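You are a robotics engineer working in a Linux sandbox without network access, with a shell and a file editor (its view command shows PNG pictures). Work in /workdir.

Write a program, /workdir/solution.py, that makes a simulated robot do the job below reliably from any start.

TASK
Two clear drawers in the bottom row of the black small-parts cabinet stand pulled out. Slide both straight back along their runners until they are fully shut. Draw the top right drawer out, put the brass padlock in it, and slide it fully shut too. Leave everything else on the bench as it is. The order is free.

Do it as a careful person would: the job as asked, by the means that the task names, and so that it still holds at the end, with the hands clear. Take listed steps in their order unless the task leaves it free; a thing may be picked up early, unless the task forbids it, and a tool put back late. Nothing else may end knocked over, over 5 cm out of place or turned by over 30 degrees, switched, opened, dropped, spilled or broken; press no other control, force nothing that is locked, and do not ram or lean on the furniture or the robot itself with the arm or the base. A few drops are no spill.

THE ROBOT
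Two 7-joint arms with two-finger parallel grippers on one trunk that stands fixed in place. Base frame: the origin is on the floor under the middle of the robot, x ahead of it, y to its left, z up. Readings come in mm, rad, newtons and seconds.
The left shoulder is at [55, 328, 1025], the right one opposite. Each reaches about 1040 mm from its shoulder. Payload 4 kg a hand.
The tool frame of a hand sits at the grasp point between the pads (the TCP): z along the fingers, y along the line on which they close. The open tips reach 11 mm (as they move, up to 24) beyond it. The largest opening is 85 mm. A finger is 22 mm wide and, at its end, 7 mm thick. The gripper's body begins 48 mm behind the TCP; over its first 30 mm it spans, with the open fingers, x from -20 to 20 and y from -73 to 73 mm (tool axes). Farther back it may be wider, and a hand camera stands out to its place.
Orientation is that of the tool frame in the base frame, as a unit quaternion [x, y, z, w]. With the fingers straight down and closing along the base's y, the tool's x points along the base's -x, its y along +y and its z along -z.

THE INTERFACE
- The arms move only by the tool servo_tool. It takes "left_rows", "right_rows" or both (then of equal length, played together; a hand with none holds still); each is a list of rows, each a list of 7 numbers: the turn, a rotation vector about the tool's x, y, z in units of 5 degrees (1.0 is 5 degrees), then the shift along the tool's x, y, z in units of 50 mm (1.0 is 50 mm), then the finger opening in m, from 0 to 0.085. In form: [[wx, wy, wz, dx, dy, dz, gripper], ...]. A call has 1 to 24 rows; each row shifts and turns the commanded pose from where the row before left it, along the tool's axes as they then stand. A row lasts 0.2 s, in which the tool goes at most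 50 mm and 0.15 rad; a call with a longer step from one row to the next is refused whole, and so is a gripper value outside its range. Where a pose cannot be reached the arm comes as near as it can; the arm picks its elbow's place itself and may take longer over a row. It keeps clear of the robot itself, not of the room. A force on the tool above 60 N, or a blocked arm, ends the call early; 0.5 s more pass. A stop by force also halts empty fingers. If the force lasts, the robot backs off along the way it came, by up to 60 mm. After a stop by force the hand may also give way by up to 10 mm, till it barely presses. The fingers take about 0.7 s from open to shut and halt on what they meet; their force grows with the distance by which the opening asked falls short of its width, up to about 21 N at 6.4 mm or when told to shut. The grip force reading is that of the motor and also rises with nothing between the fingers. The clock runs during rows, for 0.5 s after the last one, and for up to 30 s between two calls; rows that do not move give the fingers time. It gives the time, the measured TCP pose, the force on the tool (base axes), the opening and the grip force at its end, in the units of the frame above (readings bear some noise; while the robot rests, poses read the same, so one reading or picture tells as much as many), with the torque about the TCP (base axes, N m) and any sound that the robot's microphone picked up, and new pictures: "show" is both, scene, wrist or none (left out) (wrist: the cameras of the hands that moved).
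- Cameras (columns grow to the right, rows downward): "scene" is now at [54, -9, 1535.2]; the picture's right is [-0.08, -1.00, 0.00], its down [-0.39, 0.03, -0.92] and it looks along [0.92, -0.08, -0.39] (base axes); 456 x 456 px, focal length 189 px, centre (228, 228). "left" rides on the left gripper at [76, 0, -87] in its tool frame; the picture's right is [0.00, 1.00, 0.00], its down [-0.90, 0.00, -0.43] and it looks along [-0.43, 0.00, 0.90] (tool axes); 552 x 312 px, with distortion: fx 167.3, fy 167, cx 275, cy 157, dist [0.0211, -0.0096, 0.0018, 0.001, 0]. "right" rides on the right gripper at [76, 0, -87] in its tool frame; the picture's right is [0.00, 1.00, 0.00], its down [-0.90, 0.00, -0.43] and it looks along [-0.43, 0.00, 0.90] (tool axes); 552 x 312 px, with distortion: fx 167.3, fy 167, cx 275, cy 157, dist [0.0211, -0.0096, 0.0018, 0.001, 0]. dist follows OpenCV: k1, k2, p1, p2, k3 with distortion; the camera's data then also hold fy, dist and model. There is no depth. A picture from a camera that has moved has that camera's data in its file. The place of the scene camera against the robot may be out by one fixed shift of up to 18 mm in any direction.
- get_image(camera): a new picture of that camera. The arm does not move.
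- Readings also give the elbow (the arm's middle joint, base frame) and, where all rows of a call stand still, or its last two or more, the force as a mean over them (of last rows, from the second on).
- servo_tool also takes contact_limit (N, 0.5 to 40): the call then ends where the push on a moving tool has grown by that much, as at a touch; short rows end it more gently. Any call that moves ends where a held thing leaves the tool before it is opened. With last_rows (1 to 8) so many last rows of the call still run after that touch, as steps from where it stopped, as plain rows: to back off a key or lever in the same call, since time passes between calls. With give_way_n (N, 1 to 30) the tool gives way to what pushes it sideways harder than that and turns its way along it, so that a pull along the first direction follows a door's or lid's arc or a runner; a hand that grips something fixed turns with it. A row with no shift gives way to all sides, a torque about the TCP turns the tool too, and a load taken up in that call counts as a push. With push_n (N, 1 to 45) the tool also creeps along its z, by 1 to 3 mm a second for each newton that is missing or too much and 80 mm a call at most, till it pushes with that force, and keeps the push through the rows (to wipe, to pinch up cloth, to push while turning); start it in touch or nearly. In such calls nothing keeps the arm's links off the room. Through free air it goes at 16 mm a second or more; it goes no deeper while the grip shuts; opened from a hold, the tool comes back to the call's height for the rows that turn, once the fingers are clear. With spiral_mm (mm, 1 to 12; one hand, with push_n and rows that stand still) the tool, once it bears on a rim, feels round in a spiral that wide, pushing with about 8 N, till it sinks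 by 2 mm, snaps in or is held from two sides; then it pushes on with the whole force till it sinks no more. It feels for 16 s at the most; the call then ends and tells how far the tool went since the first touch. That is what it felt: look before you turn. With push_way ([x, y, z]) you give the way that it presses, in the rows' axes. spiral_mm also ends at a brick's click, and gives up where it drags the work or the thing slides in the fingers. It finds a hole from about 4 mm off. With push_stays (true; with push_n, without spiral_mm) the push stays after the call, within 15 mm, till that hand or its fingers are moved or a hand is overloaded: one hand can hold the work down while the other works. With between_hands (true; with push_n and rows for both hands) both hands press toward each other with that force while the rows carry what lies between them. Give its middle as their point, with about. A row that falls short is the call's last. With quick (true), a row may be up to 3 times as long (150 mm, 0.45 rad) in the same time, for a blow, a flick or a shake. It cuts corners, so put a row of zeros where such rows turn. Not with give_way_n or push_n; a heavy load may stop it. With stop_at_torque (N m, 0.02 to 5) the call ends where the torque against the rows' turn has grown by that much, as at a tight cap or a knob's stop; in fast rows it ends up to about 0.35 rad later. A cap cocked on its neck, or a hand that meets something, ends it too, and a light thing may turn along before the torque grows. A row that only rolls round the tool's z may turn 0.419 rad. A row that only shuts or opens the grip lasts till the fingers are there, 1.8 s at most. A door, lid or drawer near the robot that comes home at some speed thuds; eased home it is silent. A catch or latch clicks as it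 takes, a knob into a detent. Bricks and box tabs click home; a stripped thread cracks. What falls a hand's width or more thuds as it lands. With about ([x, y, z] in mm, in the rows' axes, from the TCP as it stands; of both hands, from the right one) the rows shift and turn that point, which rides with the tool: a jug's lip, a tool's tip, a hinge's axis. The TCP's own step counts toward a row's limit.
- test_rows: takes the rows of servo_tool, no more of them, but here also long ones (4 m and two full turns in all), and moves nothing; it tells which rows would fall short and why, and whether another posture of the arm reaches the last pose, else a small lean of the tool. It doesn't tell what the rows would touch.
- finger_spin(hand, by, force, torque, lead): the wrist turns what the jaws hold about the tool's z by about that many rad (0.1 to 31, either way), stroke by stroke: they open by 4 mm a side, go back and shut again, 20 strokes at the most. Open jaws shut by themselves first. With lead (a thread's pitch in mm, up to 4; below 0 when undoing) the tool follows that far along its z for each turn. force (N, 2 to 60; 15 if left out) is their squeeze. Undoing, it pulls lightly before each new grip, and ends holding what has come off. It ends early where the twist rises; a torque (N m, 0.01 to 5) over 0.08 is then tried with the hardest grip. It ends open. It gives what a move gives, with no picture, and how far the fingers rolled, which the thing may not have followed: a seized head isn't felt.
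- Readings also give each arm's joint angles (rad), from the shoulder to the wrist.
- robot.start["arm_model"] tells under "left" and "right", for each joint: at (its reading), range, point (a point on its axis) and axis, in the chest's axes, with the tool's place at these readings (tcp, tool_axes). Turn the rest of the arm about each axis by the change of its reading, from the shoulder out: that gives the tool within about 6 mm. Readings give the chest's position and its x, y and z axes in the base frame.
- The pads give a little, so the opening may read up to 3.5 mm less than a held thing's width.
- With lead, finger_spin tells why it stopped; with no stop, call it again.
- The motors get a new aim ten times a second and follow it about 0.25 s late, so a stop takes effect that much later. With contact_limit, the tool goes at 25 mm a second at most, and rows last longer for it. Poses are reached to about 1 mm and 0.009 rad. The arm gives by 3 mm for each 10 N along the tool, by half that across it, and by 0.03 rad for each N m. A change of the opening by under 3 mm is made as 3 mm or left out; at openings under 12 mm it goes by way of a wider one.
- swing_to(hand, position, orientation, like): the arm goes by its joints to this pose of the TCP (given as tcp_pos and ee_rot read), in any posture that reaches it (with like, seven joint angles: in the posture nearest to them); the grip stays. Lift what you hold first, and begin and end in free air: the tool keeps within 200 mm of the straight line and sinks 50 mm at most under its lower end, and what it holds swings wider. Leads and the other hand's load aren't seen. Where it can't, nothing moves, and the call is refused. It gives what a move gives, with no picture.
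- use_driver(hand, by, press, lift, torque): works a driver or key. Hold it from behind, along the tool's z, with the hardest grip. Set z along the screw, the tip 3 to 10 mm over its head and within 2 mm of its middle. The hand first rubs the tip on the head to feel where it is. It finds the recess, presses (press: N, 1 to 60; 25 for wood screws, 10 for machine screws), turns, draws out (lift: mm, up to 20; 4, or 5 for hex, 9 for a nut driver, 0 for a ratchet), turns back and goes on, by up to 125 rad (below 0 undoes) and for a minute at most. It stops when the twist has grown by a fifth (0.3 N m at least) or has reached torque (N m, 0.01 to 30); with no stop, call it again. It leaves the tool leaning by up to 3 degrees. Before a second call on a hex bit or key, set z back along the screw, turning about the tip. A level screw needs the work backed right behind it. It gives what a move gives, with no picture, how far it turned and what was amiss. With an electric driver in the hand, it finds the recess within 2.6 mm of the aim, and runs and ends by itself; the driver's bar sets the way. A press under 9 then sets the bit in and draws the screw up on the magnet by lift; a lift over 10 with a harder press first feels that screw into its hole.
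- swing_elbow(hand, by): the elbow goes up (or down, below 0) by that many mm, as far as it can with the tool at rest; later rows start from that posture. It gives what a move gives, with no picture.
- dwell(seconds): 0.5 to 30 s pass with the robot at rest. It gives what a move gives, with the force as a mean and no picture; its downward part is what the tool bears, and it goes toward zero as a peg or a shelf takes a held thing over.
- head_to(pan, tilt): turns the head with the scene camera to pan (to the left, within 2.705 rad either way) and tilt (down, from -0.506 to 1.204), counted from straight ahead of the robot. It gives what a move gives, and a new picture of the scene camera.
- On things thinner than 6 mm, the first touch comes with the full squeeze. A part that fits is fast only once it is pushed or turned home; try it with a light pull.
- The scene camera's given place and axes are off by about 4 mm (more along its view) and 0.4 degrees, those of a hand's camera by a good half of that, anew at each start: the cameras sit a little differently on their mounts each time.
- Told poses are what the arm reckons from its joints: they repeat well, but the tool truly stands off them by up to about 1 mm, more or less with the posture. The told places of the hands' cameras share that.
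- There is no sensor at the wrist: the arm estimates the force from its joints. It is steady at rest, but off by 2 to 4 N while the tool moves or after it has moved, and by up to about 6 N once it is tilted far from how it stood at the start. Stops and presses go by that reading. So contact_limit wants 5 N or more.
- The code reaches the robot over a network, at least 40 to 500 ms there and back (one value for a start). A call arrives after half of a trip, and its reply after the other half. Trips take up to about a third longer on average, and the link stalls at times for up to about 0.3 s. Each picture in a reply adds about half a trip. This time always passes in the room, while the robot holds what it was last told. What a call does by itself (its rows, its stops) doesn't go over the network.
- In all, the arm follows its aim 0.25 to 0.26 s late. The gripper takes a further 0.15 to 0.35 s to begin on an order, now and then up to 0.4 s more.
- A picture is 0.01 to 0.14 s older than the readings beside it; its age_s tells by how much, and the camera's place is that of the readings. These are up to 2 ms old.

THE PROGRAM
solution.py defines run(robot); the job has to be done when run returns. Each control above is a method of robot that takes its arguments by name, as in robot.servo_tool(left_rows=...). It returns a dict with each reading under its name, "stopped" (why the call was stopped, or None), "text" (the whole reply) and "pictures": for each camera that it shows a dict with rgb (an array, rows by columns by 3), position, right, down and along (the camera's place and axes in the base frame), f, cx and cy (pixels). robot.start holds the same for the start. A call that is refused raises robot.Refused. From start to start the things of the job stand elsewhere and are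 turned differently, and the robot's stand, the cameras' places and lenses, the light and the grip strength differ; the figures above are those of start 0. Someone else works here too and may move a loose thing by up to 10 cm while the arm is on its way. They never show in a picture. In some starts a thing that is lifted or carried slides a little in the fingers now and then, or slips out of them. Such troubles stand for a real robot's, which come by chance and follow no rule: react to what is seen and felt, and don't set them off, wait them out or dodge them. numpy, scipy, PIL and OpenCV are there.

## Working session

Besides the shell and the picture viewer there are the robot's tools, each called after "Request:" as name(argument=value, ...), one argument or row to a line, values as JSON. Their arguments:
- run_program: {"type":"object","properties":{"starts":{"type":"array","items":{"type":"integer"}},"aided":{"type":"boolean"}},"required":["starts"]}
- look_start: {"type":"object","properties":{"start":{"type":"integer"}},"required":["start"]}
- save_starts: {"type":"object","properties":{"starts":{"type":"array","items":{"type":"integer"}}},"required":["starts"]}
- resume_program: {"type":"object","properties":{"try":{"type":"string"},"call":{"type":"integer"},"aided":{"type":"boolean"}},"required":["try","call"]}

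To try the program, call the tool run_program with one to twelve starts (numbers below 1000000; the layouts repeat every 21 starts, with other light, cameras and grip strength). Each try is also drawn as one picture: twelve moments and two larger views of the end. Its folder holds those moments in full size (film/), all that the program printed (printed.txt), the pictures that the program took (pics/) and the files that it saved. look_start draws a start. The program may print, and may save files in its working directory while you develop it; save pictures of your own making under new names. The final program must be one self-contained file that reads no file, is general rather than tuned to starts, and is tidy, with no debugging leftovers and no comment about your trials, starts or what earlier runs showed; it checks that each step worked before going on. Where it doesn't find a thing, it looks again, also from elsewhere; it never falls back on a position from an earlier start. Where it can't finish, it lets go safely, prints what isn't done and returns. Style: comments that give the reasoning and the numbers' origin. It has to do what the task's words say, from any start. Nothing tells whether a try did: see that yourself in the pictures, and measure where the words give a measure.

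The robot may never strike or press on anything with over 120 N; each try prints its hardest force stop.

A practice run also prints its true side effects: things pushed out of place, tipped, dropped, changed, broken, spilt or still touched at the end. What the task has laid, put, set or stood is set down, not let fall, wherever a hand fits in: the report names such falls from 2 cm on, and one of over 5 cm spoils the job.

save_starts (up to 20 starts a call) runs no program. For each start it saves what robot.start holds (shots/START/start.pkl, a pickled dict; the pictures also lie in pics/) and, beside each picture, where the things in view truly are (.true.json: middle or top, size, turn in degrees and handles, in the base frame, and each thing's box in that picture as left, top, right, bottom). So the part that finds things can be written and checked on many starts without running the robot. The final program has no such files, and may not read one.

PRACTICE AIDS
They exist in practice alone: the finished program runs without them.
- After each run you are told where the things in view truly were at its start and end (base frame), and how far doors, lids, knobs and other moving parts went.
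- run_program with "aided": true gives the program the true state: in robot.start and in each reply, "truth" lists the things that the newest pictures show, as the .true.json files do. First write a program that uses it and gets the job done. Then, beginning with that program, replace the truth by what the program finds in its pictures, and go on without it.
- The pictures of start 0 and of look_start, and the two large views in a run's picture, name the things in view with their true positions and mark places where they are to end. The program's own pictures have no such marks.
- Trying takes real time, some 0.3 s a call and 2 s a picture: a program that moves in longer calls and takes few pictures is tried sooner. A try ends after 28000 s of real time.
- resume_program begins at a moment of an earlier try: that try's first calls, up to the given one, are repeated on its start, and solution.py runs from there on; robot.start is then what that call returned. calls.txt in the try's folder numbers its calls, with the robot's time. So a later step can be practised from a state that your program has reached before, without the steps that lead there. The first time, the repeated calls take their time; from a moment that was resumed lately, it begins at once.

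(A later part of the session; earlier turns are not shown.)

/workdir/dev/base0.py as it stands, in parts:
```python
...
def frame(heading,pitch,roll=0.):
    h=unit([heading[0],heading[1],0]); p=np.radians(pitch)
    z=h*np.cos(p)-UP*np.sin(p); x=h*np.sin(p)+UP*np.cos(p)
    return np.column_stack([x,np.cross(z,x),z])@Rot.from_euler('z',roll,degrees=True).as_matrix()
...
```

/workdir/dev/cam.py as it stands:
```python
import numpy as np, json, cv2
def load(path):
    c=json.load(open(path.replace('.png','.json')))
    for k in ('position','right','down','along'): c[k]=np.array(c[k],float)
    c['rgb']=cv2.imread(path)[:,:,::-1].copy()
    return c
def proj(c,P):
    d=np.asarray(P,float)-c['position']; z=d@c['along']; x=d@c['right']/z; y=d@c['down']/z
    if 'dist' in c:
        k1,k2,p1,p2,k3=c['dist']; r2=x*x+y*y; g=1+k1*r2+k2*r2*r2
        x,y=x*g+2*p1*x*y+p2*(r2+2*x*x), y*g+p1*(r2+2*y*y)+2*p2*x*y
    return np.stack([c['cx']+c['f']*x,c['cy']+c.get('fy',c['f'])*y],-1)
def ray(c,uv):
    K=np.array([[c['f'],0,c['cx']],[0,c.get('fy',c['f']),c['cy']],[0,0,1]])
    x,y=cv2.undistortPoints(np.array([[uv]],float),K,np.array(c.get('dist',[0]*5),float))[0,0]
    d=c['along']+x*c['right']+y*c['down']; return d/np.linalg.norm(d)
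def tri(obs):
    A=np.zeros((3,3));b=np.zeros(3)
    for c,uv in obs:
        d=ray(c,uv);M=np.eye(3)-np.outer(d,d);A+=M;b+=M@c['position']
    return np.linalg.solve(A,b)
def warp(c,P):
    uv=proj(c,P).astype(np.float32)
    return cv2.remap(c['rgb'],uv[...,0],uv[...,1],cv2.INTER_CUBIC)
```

View /workdir/view/m.png

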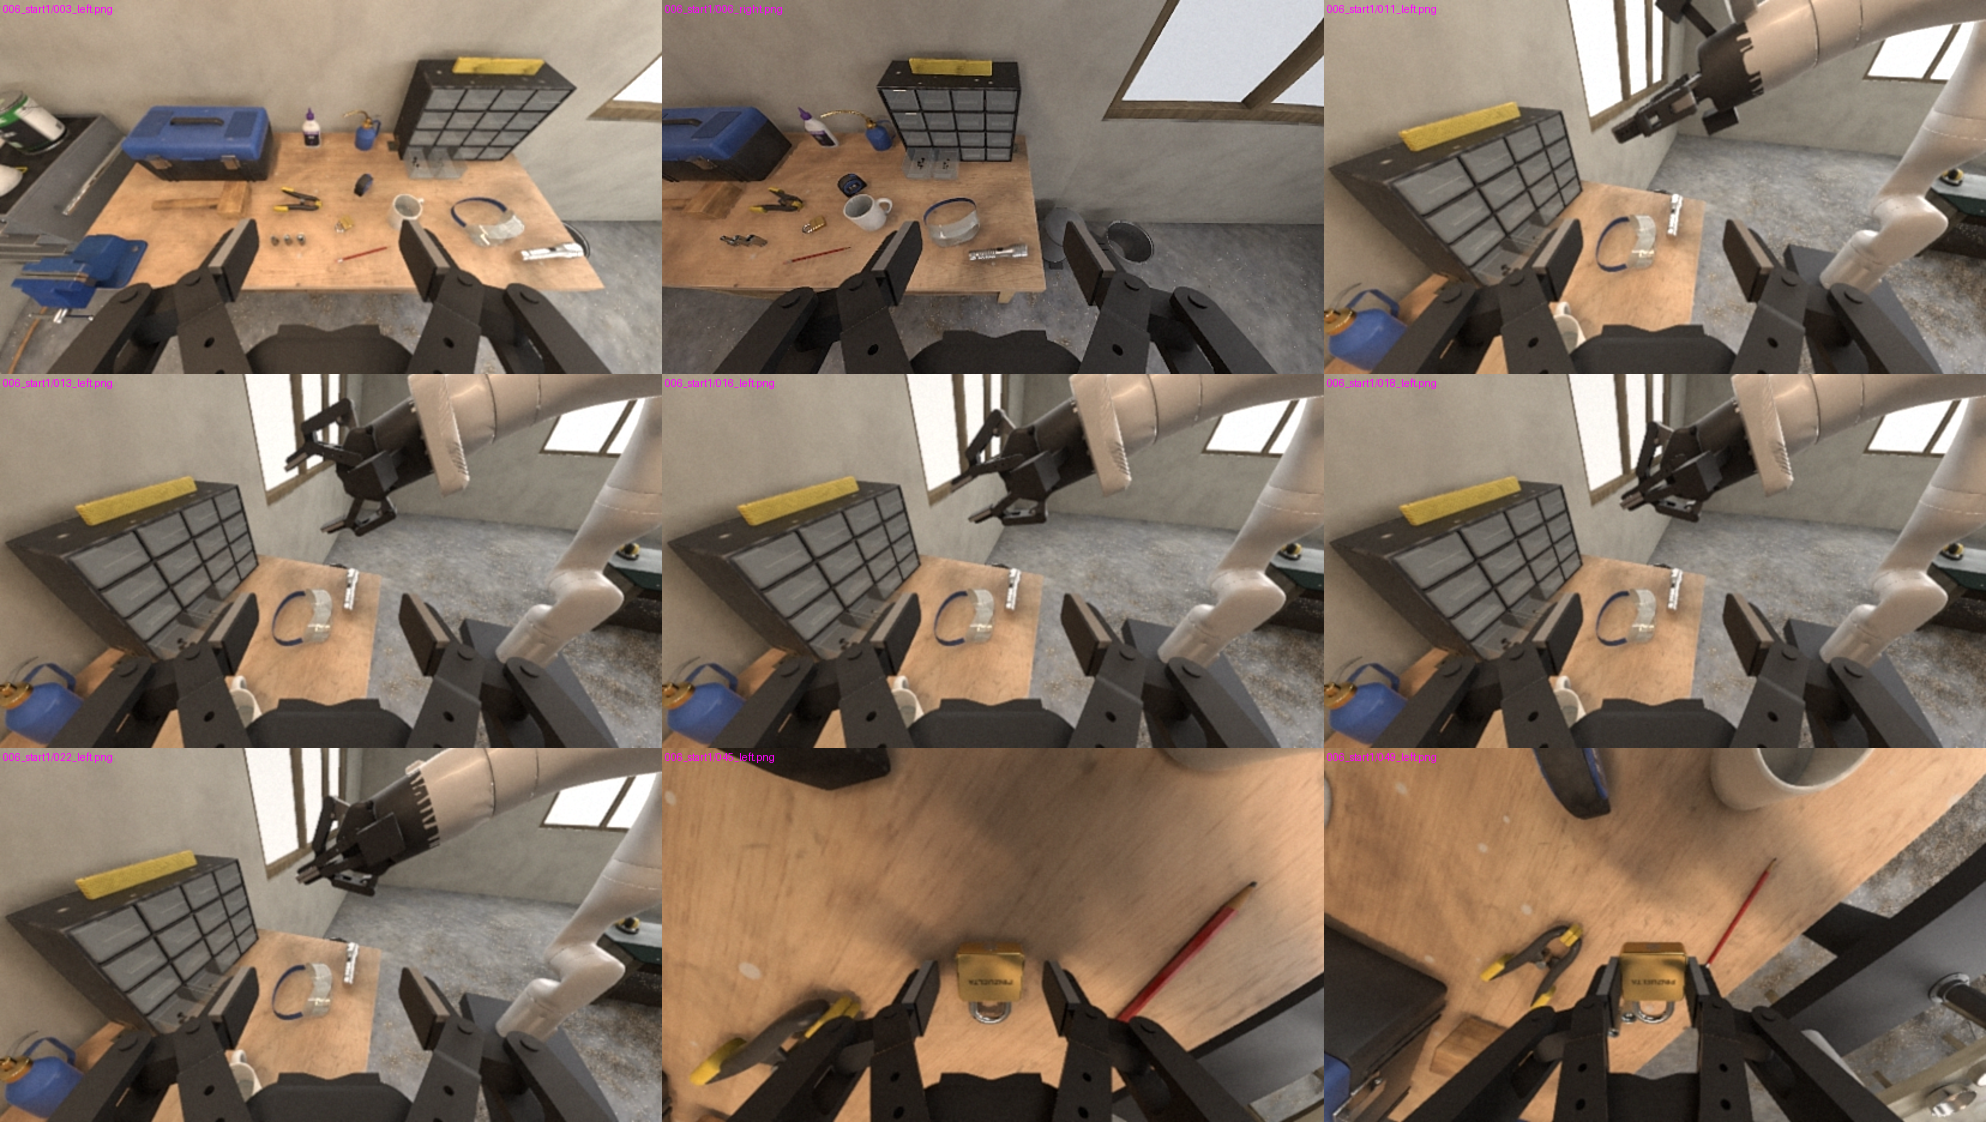

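```bash
cd /workdir; python3 - <<'E'
import sys; sys.path.insert(0,'dev')
from cam import *
exec(open('dev/base0.py').read())
L=lambda n:load(f'runs/006_start1/pics/{n:03d}_left.png')
p=np.array([600,-120,1250.]); ims=[]
for n,roll,ax,off in ((11,0,0,0),(13,-90,1,0),(16,-90,1,0),(18,-90,1,0),(18,-90,1,76),(22,90,1,-45)):
    R=frame([1,0],30,roll)
    z,u=np.meshgrid(np.arange(40,-260,-.5),np.arange(120,-90,-.5))
    P=p+z[...,None]*R[:,2]+u[...,None]*R[:,ax]+off*R[:,1-ax]
    im=warp(L(n),P); im=(255*(im/255.)**.55).astype(np.uint8)
    for zz in range(20,-260,-20):
        for uu in range(100,-90,-20): cv2.circle(im,((40-zz)*2,(120-uu)*2),1,(255,0,0) if zz%100 and uu else (0,255,0),-1)
    ims.append(im)
cv2.imwrite('view/m.png',np.vstack([np.hstack(ims[:3]),np.hstack(ims[3:])])[:,:,::-1])
E
```

```text
(no output)
```

View /workdir/view/m.png

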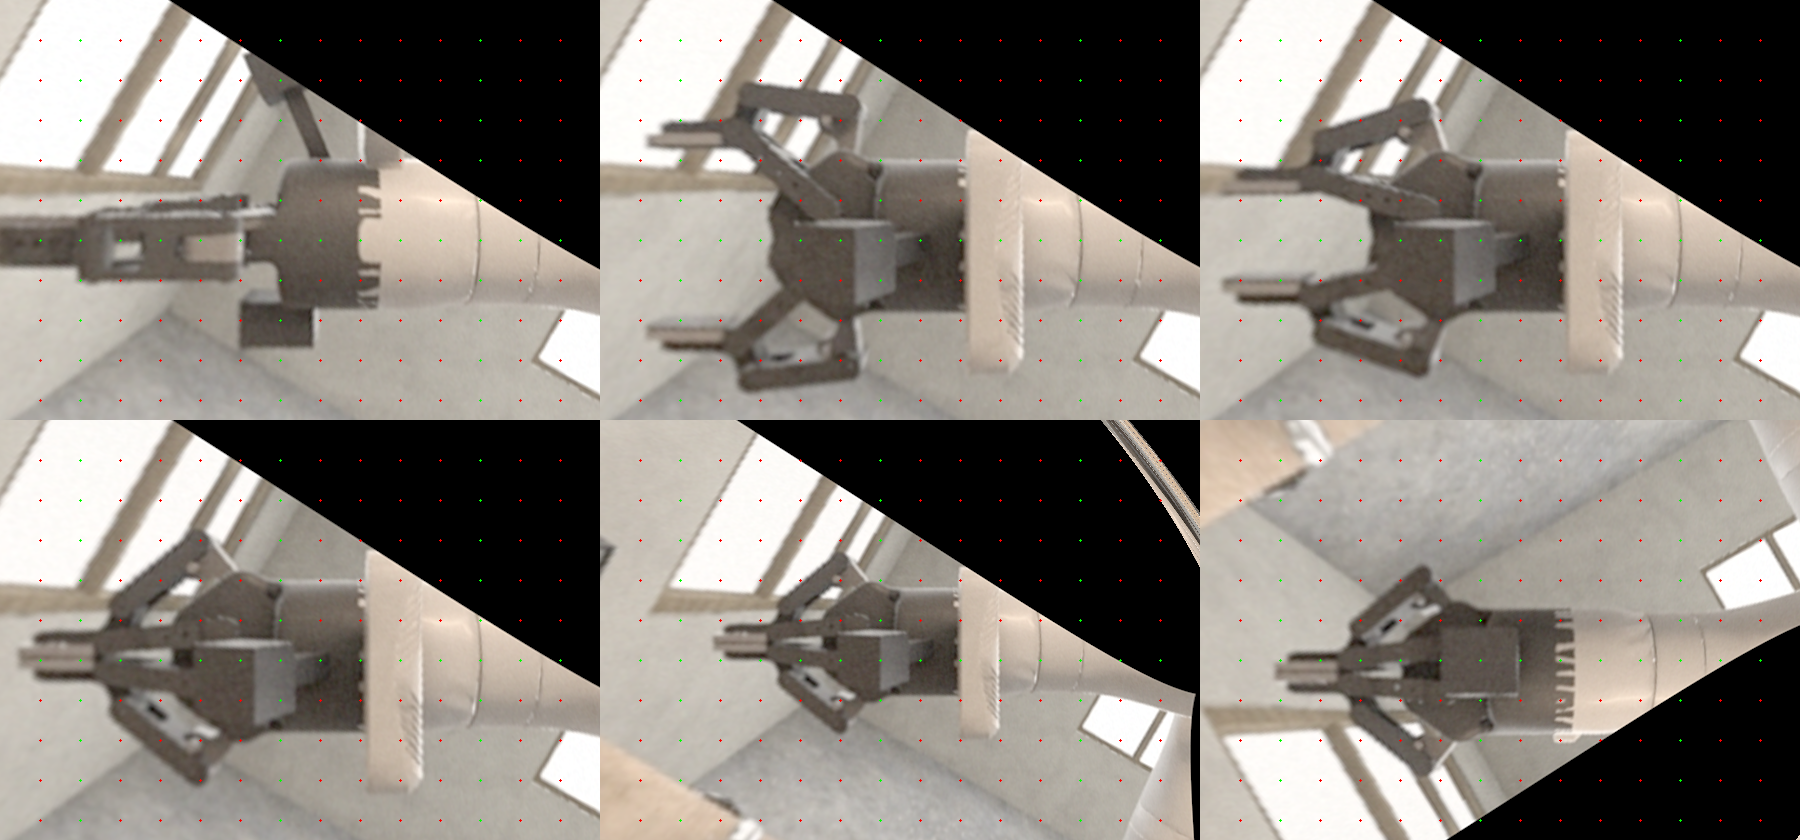

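```bash
cd /workdir; mkdir -p src; cat > src/a_head.py <<'E'
"""Shut two drawers of a small-parts cabinet and lock the padlock away in a third.

Lengths are in mm and angles in degrees (joint angles in rad). Points are in the
robot's base frame unless a name or comment says otherwise.
"""
import itertools

import cv2
import numpy as np
from scipy import ndimage, optimize
from scipy.spatial.transform import Rotation

UP = np.array([0.0, 0.0, 1.0])
SIDES = ("left", "right")


class Stuck(Exception):
    """A step did not work and cannot be mended where it happened."""
E
cat > src/b_robot.py <<'E'


# ------------------------------------------------------------------ the robot

OPEN = 85.0                              # largest opening of the fingers
PAD = 11.0                               # half the width of a finger
CAMERA_AT = np.array([76.0, 0.0, -87.0])  # hand camera, in the tool frame
CAMERA_DIP = 25.5                        # its view leans this far toward the fingers


def level(heading):
    """The horizontal unit vector of a heading."""
    a = np.radians(heading)
    return np.array([np.cos(a), np.sin(a), 0.0])


def heading_of(vector):
    return np.degrees(np.arctan2(vector[1], vector[0]))


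def wrapped(angle, period=360.0):
    return (angle + period / 2) % period - period / 2


def attitude(heading, pitch):
    """Tool axes (columns) with the fingers `pitch` below level and closing level.

    The camera is on top, or ahead when the fingers point straight down.
    """
    p = np.radians(pitch)
    z = level(heading) * np.cos(p) - UP * np.sin(p)
    x = level(heading) * np.sin(p) + UP * np.cos(p)
    return np.column_stack([x, level(heading - 90), z])


def tip_reach(opening):
    """How far the fingertips stand beyond the TCP.

    Each finger swings on a 57.5 mm link, so the tips go from 11 mm when open to
    24 mm when shut.
    """
    return np.sqrt(57.5 ** 2 - (opening / 2 - 5.5) ** 2) - 33.0


def hand_spheres(opening):
    """Spheres (x, y, z, radius; tool frame) round hand and wrist, pads first.

    The sizes are read off pictures of one hand taken with the other's camera.
    """
    tip, half, part = tip_reach(opening), opening / 2, opening / OPEN
    knuckle = np.array([half + 21, tip - 47])
    crank = np.array([52 + 9 * part, -62 - 18 * part])
    links = [np.array([half + 8, tip - 42]), knuckle, (knuckle + crank) / 2, crank]
    signs = list(itertools.product((-1, 1), repeat=2))
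    spheres = [(5.5 * i, (half + 3.5) * j, tip - d, 6) for d in (6, 18, 30) for i, j in signs]
    spheres += [(8 * i, y * j, z, 12) for y, z in links for i, j in signs]
    spheres += [(0, y, -72, 23) for y in (-22, 0, 22)]                        # palm
    spheres += [(80, 0, -96, 21), (55, 0, -113, 10)]                          # camera, stalk
    spheres += [(-41, 6 * i, -98 + 10 * j, 16) for i, j in signs]             # box opposite it
    spheres += [(55, y, -151, 15) for y in (-34, -12, 12, 34)]                # wrist module
    spheres += [(0, 0, z, 39) for z in (-120, -150, -180, -210)]
    spheres += [(0, 0, -245, 42), (0, 0, -280, 47), (0, 0, -310, 48)]         # wrist joint
    return np.array(spheres, float)


PADS = 12      # so many of the spheres make the two pads


class Arm:
    """Kinematics of one arm. Every method works on many postures at once."""

    def __init__(self, start, side):
        model = start["arm_model"][side]
        chest, axes = np.array(start["chest position"]), np.array(start["chest axes"])
        self.zero = np.array(model["at"])
        self.low, self.high = np.array(model["range"]).T
        self.points = chest + np.array(model["point"]) @ axes
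        self.axes = np.array(model["axis"]) @ axes
        self.tcp = chest + np.array(model["tcp"]) @ axes
        self.tool = (np.array(model["tool_axes"]) @ axes).T
        self.shoulder = self.points[1]

    def forward(self, q):
        """TCP, tool axes, and each joint's point and axis for postures q (n x 7)."""
        turned = np.tile(np.eye(3), (len(q), 1, 1))
        shift = np.zeros((len(q), 3))
        points, axes = [], []
        for j in range(7):
            points.append(turned @ self.points[j] + shift)
            axes.append(turned @ self.axes[j])
            turn = Rotation.from_rotvec(axes[j] * (q[:, j:j + 1] - self.zero[j])).as_matrix()
            turned = turn @ turned
            shift = (turn @ (shift - points[j])[..., None])[..., 0] + points[j]
        return turned @ self.tcp + shift, turned @ self.tool, np.stack(points, 1), np.stack(axes, 1)

    def inverse(self, places, tools):
        """Elbow-up postures for tool poses, and which of them are sound.

        The arm is first laid out in the upright plane through shoulder and wrist,
        then damped Newton steps close the rest. A sound posture keeps 0.15 rad
        from every stop, so the arm is also a little short of full stretch.
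        """
        upper, fore, hand = (np.linalg.norm(a - b) for a, b in (
            (self.points[3], self.points[1]), (self.points[5], self.points[3]), (self.tcp, self.points[5])))
        wrist = places - hand * tools[:, :, 2] - self.shoulder
        span = np.clip(np.linalg.norm(wrist, axis=1), upper - fore + 1, upper + fore - 1)
        q = np.zeros((len(places), 7))
        q[:, 0] = np.arctan2(wrist[:, 1], wrist[:, 0]) * self.axes[0, 2]
        q[:, 1] = (np.arctan2(np.hypot(*wrist.T[:2]), wrist[:, 2])
                   - np.arccos((upper ** 2 + span ** 2 - fore ** 2) / (2 * upper * span)))
        q[:, 3] = np.arccos((span ** 2 - upper ** 2 - fore ** 2) / (2 * upper * fore))
        ahead = np.sum(tools[:, :2, 2] * wrist[:, :2], 1) / np.hypot(*wrist.T[:2])
        q[:, 5] = np.arctan2(ahead, tools[:, 2, 2]) % (2 * np.pi) - q[:, 1] - q[:, 3]
        _, tool, _, axes = self.forward(q)
        q[:, 6] = np.arctan2(np.sum(np.cross(tool[:, :, 0], tools[:, :, 0]) * axes[:, 6], 1),
                             np.sum(tool[:, :, 0] * tools[:, :, 0], 1))
        lever = 300.0     # weighs a turn against a shift: about the hand's length
        for _ in range(25):
            place, tool, points, axes = self.forward(q)
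            turn = Rotation.from_matrix(tools @ tool.transpose(0, 2, 1)).as_rotvec()
            error = np.hstack([(places - place) / lever, turn])
            jacobian = np.concatenate([np.cross(axes, place[:, None] - points) / lever, axes], 2)
            jacobian[:, 2] *= 0.3      # the upper arm's roll lowers the elbow: spare it
            normal = jacobian.transpose(0, 2, 1) @ jacobian + 2e-3 * np.eye(6)
            step = (jacobian @ np.linalg.solve(normal, error[..., None]))[..., 0]
            step[:, 2] *= 0.3
            step /= np.maximum(1.0, np.abs(step).max(1, keepdims=True) / 0.4)
            q = np.clip(q + step, self.low + 0.15, self.high - 0.15)
        return q, np.linalg.norm(error, axis=1) * lever < 1.0

    def spheres(self, q, opening, pose=None):
        """Centres (n x m x 3) and radii of spheres round hand, forearm and upper arm."""
        place, tool, points, _ = self.forward(q)
        if pose is not None:
            place, tool = pose
        hand = hand_spheres(opening)
        centres = [place[:, None] + hand[:, :3] @ tool.transpose(0, 2, 1)]
        parts = np.linspace(0, 1, 7)[1:, None]
        for a, b in ((5, 3), (3, 1)):
            centres.append(points[:, a:a + 1] + parts * (points[:, b:b + 1] - points[:, a:a + 1]))
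        return np.concatenate(centres, 1), np.r_[hand[:, 3], np.full(2 * len(parts), 50.0)]
E
python3 - <<'E'
import pickle,time
exec(open('/workdir/src/a_head.py').read()+open('/workdir/src/b_robot.py').read())
st=pickle.load(open('/workdir/shots/1/start.pkl','rb'))
np.set_printoptions(precision=2,suppress=True,linewidth=150)
L,R=Arm(st,'left'),Arm(st,'right')
print(R.forward(np.array([[0.55, 0.161, 0.195, 2.265, -0.461, -0.892, 0.271]]))[0])
def t(A,p,h,ph):
    q,ok=A.inverse(np.array([p],float),attitude(h,ph)[None]); print(p,h,ph,q[0],ok)
t(R,[625,-225,1203],0,0); t(R,[430,-300,1370],0,30); t(L,[430,300,1370],0,30); t(L,[662,243,905],-52,90); t(R,[662,0,905],-52,90);t(R,[865,-426,1159],0,50);t(R,[865,-426,1159],0,54);t(R,[865,-426,1205],0,44)
t(R,[636,-672,1143],-45,15);t(R,[536,-572,1143],-45,15);t(R,[536,-219,1143],-45,15);t(L,[1005,303,900],23,25);t(R,[550,0,905],-150,100);t(R,[550,0,905],170,100)
rng=np.random.default_rng(0); N=3000
P=np.c_[rng.uniform(450,1000,N),rng.uniform(-300,400,N),rng.uniform(900,1200,N)]; T=np.array([attitude(h,p) for h,p in zip(rng.uniform(-90,90,N),rng.uniform(0,100,N))])
t0=time.time(); q,ok=L.inverse(P,T); print(time.time()-t0,ok.mean())
d=np.linalg.norm(P-310*T[:,:,2]-L.shoulder,axis=1)
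for lo,hi in((300,500),(500,700),(700,720),(720,728),(728,733),(733,740)): m=(d>lo)&(d<hi); print(lo,hi,m.sum(),ok[m].mean(),np.abs(q[m&ok]).max(0,initial=0))
E
```

```text
[[ 625.19 -225.54 1202.61]]
[625, -225, 1203] 0 0 [ 0.4   0.17  0.01  2.26 -0.49 -0.91  0.31] [ True]
[430, -300, 1370] 0 30 [ 0.17 -0.45 -0.03  1.63  0.2   0.94 -0.24] [ True]
[430, 300, 1370] 0 30 [ 0.17 -0.45 -0.04  1.63  0.2   0.94 -0.24] [ True]
[662, 243, 905] -52 90 [ 0.14  0.82 -0.    1.06 -0.    1.26  0.77] [ True]
[662, 0, 905] -52 90 [ 0.5   1.08  0.    0.51 -0.    1.55 -1.41] [ True]
[865, -426, 1159] 0 50 [-0.16  0.84 -0.01  0.45 -0.1   1.17  0.16] [ True]
[865, -426, 1159] 0 54 [-0.16  0.99 -0.    0.18 -0.09  1.46  0.14] [False]
[865, -426, 1205] 0 44 [-0.17  0.76 -0.01  0.53 -0.13  1.07  0.18] [ True]
[636, -672, 1143] -45 15 [-0.27  0.34  0.1   1.91 -0.84 -0.54  0.62] [ True]
[536, -572, 1143] -45 15 [-0.1   0.1   0.02  2.25 -1.04 -0.76  0.69] [ True]
[536, -219, 1143] -45 15 [ 0.89  0.4   0.01  1.81  1.3   1.48 -2.21] [ True]
[1005, 303, 900] 23 25 [ 0.31  1.31  0.43  0.64  0.77  0.43 -1.38] [ True]
[550, 0, 905] -150 100 [ 0.52  0.67 -0.13  1.39  0.12  0.92  2.9 ] [False]
[550, 0, 905] 170 100 [0.66 0.7  0.01 1.33 0.14 1.   2.24] [ True]
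0.7048702239990234 0.48833333333333334
300 500 333 0.993993993993994 [2.14 1.63 2.03 2.36 1.86 1.78 2.87]
500 700 954 0.980083857442348 [1.81 1.71 1.81 1.68 2.39 1.89 2.6 ]
700 720 119 0.9243697478991597 [1.06 1.46 1.35 0.66 1.39 1.85 2.07]
720 728 61 0.8688524590163934 [1.35 1.57 1.51 0.47 2.24 1.89 1.88]
728 733 25 0.84 [1.22 1.63 1.73 0.36 1.58 1.88 1.78]
733 740 34 0.29411764705882354 [1.04 1.38 0.19 0.26 1.19 1.83 1.68]
```

```bash
cd /workdir; cat > src/c_body.py <<'E'


def between(a, b, count):
    """`count` poses on the straight way from pose a (left out) to pose b."""
    turn = Rotation.from_matrix(a[1].T @ b[1]).as_rotvec()
    return [(a[0] + (b[0] - a[0]) * s, a[1] @ Rotation.from_rotvec(turn * s).as_matrix())
            for s in np.arange(1, count + 1) / count]


def angle_between(tool_a, tool_b):
    return np.degrees(Rotation.from_matrix(tool_a.T @ tool_b).magnitude())


def fine_steps(poses, step, turn):
    """The way through `poses`, cut into steps of at most `step` mm and `turn` degrees."""
    way = [poses[0]]
    for a, b in zip(poses, poses[1:]):
        count = np.ceil(max(np.linalg.norm(b[0] - a[0]) / step, angle_between(a[1], b[1]) / turn, 1))
        way += between(a, b, int(count))
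    return way


def stacked(poses):
    return np.array([p[0] for p in poses]), np.array([p[1] for p in poses])


class Picture:
    """One picture with its camera, and a mask of what the robot's arms leave in view."""

    def __init__(self, data, own_spheres):
        self.rgb = np.asarray(data["rgb"], np.float32)
        self.place = np.array(data["position"], float)
        self.axes = np.array([data["right"], data["down"], data["along"]], float)
        self.focal = np.array([data["f"], data.get("fy", data["f"])])
        self.middle = np.array([data["cx"], data["cy"]])
        self.lens = np.array(data.get("dist", np.zeros(5)), float)
        self.grey = self.rgb.mean(2)
        rows, columns = np.indices(self.grey.shape)
        pixels = np.dstack([columns, rows]).reshape(-1, 1, 2).astype(np.float32)
        matrix = np.array([[self.focal[0], 0, self.middle[0]], [0, self.focal[1], self.middle[1]], [0, 0, 1]])
        flat = cv2.undistortPoints(pixels, matrix, self.lens).reshape(*self.grey.shape, 2)
        rays = np.dstack([flat, np.ones_like(self.grey)]) @ self.axes
        self.rays = rays / np.linalg.norm(rays, axis=2, keepdims=True)
        self.clear = np.ones(self.grey.shape, bool)
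        for centre, radius in zip(*own_spheres):
            way = centre - self.place
            if np.linalg.norm(way) > radius + 25:      # not the camera's own housing
                self.clear &= self.rays @ way < np.sqrt(way @ way - (radius + 1) ** 2)

    def pixels(self, points):
        """Where points fall in the picture; far outside it if they are not in view."""
        local = (points - self.place) @ self.axes.T
        depth = np.maximum(local[..., 2], 1e-3)
        x, y = local[..., 0] / depth, local[..., 1] / depth
        k1, k2, p1, p2, k3 = self.lens
        r2 = x * x + y * y
        ahead = r2 < 4.5      # past the picture's corners the lens formula folds back
        r2 = np.minimum(r2, 4.5)
        bend = 1 + r2 * (k1 + r2 * (k2 + r2 * k3))
        bent = np.stack([x * bend + 2 * p1 * x * y + p2 * (r2 + 2 * x * x),
                         y * bend + 2 * p2 * x * y + p1 * (r2 + 2 * y * y)], -1)
        return np.where(ahead[..., None], self.middle + self.focal * bent, -1e3).astype(np.float32)

    def sample(self, layer, points):
        """A layer of this picture at points (rows x columns x 3), and where it holds."""
        at = self.pixels(points)
        values = cv2.remap(np.asarray(layer, np.float32), at, None, cv2.INTER_LINEAR)
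        seen = cv2.remap(self.clear.astype(np.float32), at, None, cv2.INTER_LINEAR) > 0.99
        return values, seen


class Body:
    """The robot's controls in terms of poses: (place of the TCP, tool axes as columns)."""

    def __init__(self, robot):
        self.robot = robot
        self.reply = robot.start
        self.arms = {side: Arm(robot.start, side) for side in SIDES}
        self.asked = {side: OPEN for side in SIDES}

    def pose(self, side):
        return (np.array(self.reply[side + "_tcp_pos"], float),
                Rotation.from_quat(self.reply[side + "_ee_rot"]).as_matrix())

    def joints(self, side):
        return np.array(self.reply[side + "_joint angles"], float)

    def opening(self, side):
        return self.reply[side + "_gripper_width"]

    def spheres(self, side):
        centres, radii = self.arms[side].spheres(
            self.joints(side)[None], self.opening(side), stacked([self.pose(side)]))
        return centres[0], radii

    def picture(self, camera):
        data = self.robot.get_image(camera=camera)["pictures"][camera]
        return Picture(data, [np.concatenate(both) for both in zip(*map(self.spheres, SIDES))])

    def grip(self, side, opening):
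        """Set the fingers and return the opening that they come to."""
        self.asked[side] = opening
        self.reply = self.robot.servo_tool(**{side + "_rows": [[0.0] * 6 + [opening / 1000]]})
        return self.opening(side)

    def rows(self, side, poses, step, turn):
        way = fine_steps([self.pose(side), *poses], step, turn)
        return [[*(Rotation.from_matrix(a[1].T @ b[1]).as_rotvec(degrees=True) / 5),
                 *(a[1].T @ (b[0] - a[0]) / 50), self.asked[side] / 1000]
                for a, b in zip(way, way[1:])]

    def glide(self, side, poses, step=30.0, touch=None):
        """Go straight through poses, `step` mm a row; False if something stopped the hand.

        With `touch` the hand stops where it meets that many newtons.
        """
        rows = self.rows(side, poses, step, 5.0)
        limit = {"contact_limit": touch} if touch else {}
        for first in range(0, len(rows), 24):
            self.reply = self.robot.servo_tool(**{side + "_rows": rows[first:first + 24]}, **limit)
            if self.reply["stopped"]:
                return False
        return self.is_at(side, poses[-1])

    def swing(self, side, pose, posture):
        """Go by the joints to a pose; False if the robot declines or does not get there."""
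        try:
            self.reply = self.robot.swing_to(
                hand=side, position=pose[0].tolist(), like=posture.tolist(),
                orientation=Rotation.from_matrix(pose[1]).as_quat().tolist())
        except self.robot.Refused:
            return False
        return self.is_at(side, pose)

    def is_at(self, side, pose):
        # Poses are reached to about 1 mm and half a degree; several times that is a miss.
        place, tool = self.pose(side)
        return np.linalg.norm(place - pose[0]) < 4 and angle_between(tool, pose[1]) < 2.5
E
cat > dev/collect.py <<'E'

import pickle
def run(robot):
    b=Body(robot); T={}; log=[]
    def pic(c,tag):
        rep=robot.get_image(camera=c)
        for t in rep['truth']: T[t['name']]=t
        log.append(dict(tag=tag,cam=c,data=rep['pictures'][c],spheres=[np.concatenate(x) for x in zip(*map(b.spheres,SIDES))],truth=rep['truth']))
    def go(side,poses):
        q,ok=b.arms[side].inverse(*stacked(poses))
        for i in np.flatnonzero(ok)[:3]:
            if b.swing(side,poses[i],q[i]): return True
            print('swing failed',side,poses[i][0],b.reply['stopped'])
        return False
    def view(target,dist,el,h):
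        R=attitude(h,el+12-CAMERA_DIP)
        return target-dist*attitude(h,el)[:,2]-R@CAMERA_AT,R
    for t in robot.start['truth']: T[t['name']]=t
    home={s:(np.array([430,300*k,1370.]),attitude(0,30)) for s,k in (('left',1),('right',-1))}
    for s in SIDES: print('home',s,go(s,[home[s]]))
    for s in SIDES: pic(s,'home')
    pic('scene','home')
    tr=T['top right fixings cabinet drawer']; a=np.array(tr['axis'],float); a/=np.linalg.norm(a); r=np.cross(UP,a)
    O=np.array(tr['handles'][0])-a*9-r*145.5; O[2]=880
    near=lambda p:min(SIDES,key=lambda s:np.linalg.norm(b.arms[s].shoulder-p))
    s=near(O+r*100); h0=heading_of(-a)
    hr=heading_of(O-b.arms[s].shoulder)
    print('cab',go(s,[view(O+UP*170,300,25,h0+f*wrapped(hr-h0)) for f in (.3,.5,.7)])); pic(s,'cab')
    for x in (-50,-300,-550):
        X=O+r*x+a*220; s2=near(X)
        if s2!=s: go(s,[home[s]])
        s=s2; hr=heading_of(X-b.arms[s].shoulder)
        print('top',go(s,[view(X,400,e,hr) for e in (85,80,75,70,65,60,55,50)])); pic(s,'top')
    P=np.array(T['padlock']['centre']); s2=near(P)
    if s2!=s: go(s,[home[s]])
    s=s2; hr=heading_of(P-b.arms[s].shoulder)
    print('near',go(s,[view(P,290,e,hr) for e in (95,85,80,75,70,65,60,55,50,45)])); pic(s,'near')
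    print('near',go(s,[view(P,300,e,hr+d) for d in (40,25,15) for e in (65,55,50)])); pic(s,'near')
    for f in log: f['data']={k:v for k,v in f['data'].items()}
    pickle.dump(dict(log=log,truth=T,O=O,a=a),open('collect.pkl','wb'))
E
cat src/a_head.py src/b_robot.py src/c_body.py dev/collect.py > solution.py
```

```text
(no output)
```

Request:
run_program(
  starts=[2,12],
  aided=true,
)

```text
start 2: the program ran to its end; ended at 48 s after 17 calls; force stops 0; side effects: none; picture: runs/007_start2/film.png
truly, at the start (base frame, mm): bottom left fixings cabinet drawer middle [830.0, -454.0, 909.0], slid to 100.0 (shut 0.0, open 125.0); bottom second fixings cabinet drawer middle [761.0, -523.0, 909.0], slid to 100.0 (shut 0.0, open 125.0); top right fixings cabinet drawer middle [695.0, -731.0, 1128.0], slid to 0.0 (shut 0.0, open 125.0); padlock middle [948.0, -88.0, 887.0], turned -159.0 degrees; torch middle [388.0, -416.0, 902.0], turned -130.0 degrees; safety goggles middle [559.0, -388.0, 917.0], turned -115.0 degrees
truly, at the end (base frame, mm): bottom left fixings cabinet drawer middle [830.0, -454.0, 909.0], slid to 100.0 (shut 0.0, open 125.0); bottom second fixings cabinet drawer middle [761.0, -523.0, 909.0], slid to 100.0 (shut 0.0, open 125.0); top right fixings cabinet drawer middle [695.0, -731.0, 1128.0], slid to 0.0 (shut 0.0, open 125.0); padlock middle [948.0, -88.0, 887.0], turned -159.0 degrees; mug middle [791.0, -224.0, 927.0], turned -105.0 degrees; tape measure middle [954.0, -217.0, 913.0], turned -85.0 degrees; pencil middle [805.0, -40.0, 884.0], turned -120.0 degrees; oil can middle [1052.0, -373.0, 973.0], turned -105.0 degrees; seventeen millimetre socket middle [904.0, 58.0, 902.0], turned 15.0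 degrees; spring clamp middle [1078.0, -38.0, 892.0], turned -145.0 degrees; third left fixings cabinet drawer middle [900.0, -525.0, 982.0], slid to 0.0 (shut 0.0, open 125.0); second left fixings cabinet drawer middle [900.0, -525.0, 1055.0], slid to 0.0 (shut 0.0, open 125.0); top left fixings cabinet drawer middle [900.0, -525.0, 1128.0], slid to 0.0 (shut 0.0, open 125.0); right side bench drawer middle [697.0, -305.0, 741.0], slid to 0.0 (shut 0.0, open 385.0); thirteen millimetre socket middle [932.0, 86.0, 902.0], turned -15.0 degrees; glue bottle middle [1194.0, -246.0, 967.0], turned -135.0 degrees
truly, parts that move: bottom left fixings cabinet drawer slides from 0 (shut) to 125 (open) mm: 100 at the start, 100 to 100 on the way, 100 at the end; bottom second fixings cabinet drawer slides from 0 (shut) to 125 (open) mm: 100 at the start, 100 to 100 on the way, 100 at the end; top right fixings cabinet drawer slides from 0 (shut) to 125 (open) mm: 0 at the start, 0 to 0 on the way, 0 at the end; second third fixings cabinet drawer slides from 0 (shut) to 125 (open) mm: 0 at the start, 0 to 0 on the way, 0 at the end; top third fixings cabinet drawer slides from 0 (shut) to 125 (open) mm: 0 at the start, 0 to 0 on the way, 0 at the end; second second fixings cabinet drawer slides from 0 (shut) to 125 (open) mm: 0 at the start, 0 to 0 on the way, 0 at the end; top second fixings cabinet drawer slides from 0 (shut) to 125 (open) mm: 0 at the start, 0 to 0 on the way, 0 at the end; third third fixings cabinet drawer slides from 0 (shut) to 125 (open) mm: 0 at the start, 0 to 0 on the way, 0 at the end
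home left True
home right True
cab True
top True
top True
top True
near True
near True

start 12: the program ran to its end; ended at 29 s after 16 calls; force stops 0; side effects: none; picture: runs/007_start12/film.png
truly, at the start (base frame, mm): bottom left fixings cabinet drawer middle [658.0, 516.0, 909.0], slid to 100.0 (shut 0.0, open 125.0); bottom second fixings cabinet drawer middle [658.0, 419.0, 909.0], slid to 100.0 (shut 0.0, open 125.0); top right fixings cabinet drawer middle [758.0, 225.0, 1128.0], slid to 0.0 (shut 0.0, open 125.0); padlock middle [451.0, 920.0, 887.0], turned 114.0 degrees; pencil middle [348.0, 804.0, 884.0], turned -75.0 degrees; mug middle [468.0, 664.0, 927.0], turned -60.0 degrees; seventeen millimetre socket middle [348.0, 930.0, 902.0], turned 60.0 degrees; safety goggles middle [419.0, 371.0, 917.0], turned -70.0 degrees; thirteen millimetre socket middle [348.0, 970.0, 902.0], turned 30.0 degrees
truly, at the end (base frame, mm): bottom left fixings cabinet drawer middle [658.0, 516.0, 909.0], slid to 100.0 (shut 0.0, open 125.0); bottom second fixings cabinet drawer middle [658.0, 419.0, 909.0], slid to 100.0 (shut 0.0, open 125.0); top right fixings cabinet drawer middle [758.0, 225.0, 1128.0], slid to 0.0 (shut 0.0, open 125.0); padlock middle [451.0, 920.0, 887.0], turned 114.0 degrees; top right fixings cabinet drawer inside top [760.0, 225.0, 1111.0], turned -90.0 degrees; mug middle [468.0, 664.0, 927.0], turned -60.0 degrees; tape measure middle [578.0, 784.0, 913.0], turned -40.0 degrees; pencil middle [348.0, 804.0, 884.0], turned -75.0 degrees; seventeen millimetre socket middle [348.0, 930.0, 902.0], turned 60.0 degrees; thirteen millimetre socket middle [348.0, 970.0, 902.0], turned 30.0 degrees;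 spring clamp middle [539.0, 999.0, 892.0], turned -100.0 degrees; eight millimetre socket middle [348.0, 1010.0, 902.0], turned 0.0 degrees; oil can middle [758.0, 730.0, 973.0], turned -60.0 degrees; glue bottle middle [768.0, 920.0, 967.0], turned -90.0 degrees; second left fixings cabinet drawer middle [758.0, 516.0, 1055.0], slid to 0.0 (shut 0.0, open 125.0); third left fixings cabinet drawer middle [758.0, 516.0, 982.0], slid to 0.0 (shut 0.0, open 125.0)
truly, parts that move: bottom left fixings cabinet drawer slides from 0 (shut) to 125 (open) mm: 100 at the start, 100 to 100 on the way, 100 at the end; bottom second fixings cabinet drawer slides from 0 (shut) to 125 (open) mm: 100 at the start, 100 to 100 on the way, 100 at the end; top right fixings cabinet drawer slides from 0 (shut) to 125 (open) mm: 0 at the start, 0 to 0 on the way, 0 at the end; top third fixings cabinet drawer slides from 0 (shut) to 125 (open) mm: 0 at the start, 0 to 0 on the way, 0 at the end; top second fixings cabinet drawer slides from 0 (shut) to 125 (open) mm: 0 at the start, 0 to 0 on the way, 0 at the end; second second fixings cabinet drawer slides from 0 (shut) to 125 (open) mm: 0 at the start, 0 to 0 on the way, 0 at the end; top left fixings cabinet drawer slides from 0 (shut) to 125 (open) mm: 0 at the start, 0 to 0 on the way, 0 at the end; second third fixings cabinet drawer slides from 0 (shut) to 125 (open) mm: 0 at the start, 0 to 0 on the way, 0 at the end
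home left True
home right True
cab False
top True
top True
top True
near True
near True
```

```bash
cd /workdir; ls runs; ls runs/*start12
```

```text
002_start1
004_start1
005_start1
006_start1
007_start12
007_start2
calls.txt
collect.pkl
film
film.png
pics
printed.txt
solution.py
```

```bash
cd /workdir; python3 - <<'E'
s=open('dev/collect.py').read()
s=s.replace("view(O+UP*170,300,25,h0+f*wrapped(hr-h0)) for f in (.3,.5,.7)","view(O+UP*170,d,e,h0+f*wrapped(hr-h0)) for d,e in ((300,25),(280,35),(250,35),(250,45)) for f in (.3,.5,.7)")
open('dev/collect.py','w').write(s)
E
cat src/a_head.py src/b_robot.py src/c_body.py dev/collect.py > solution.py
```

```text
(no output)
```

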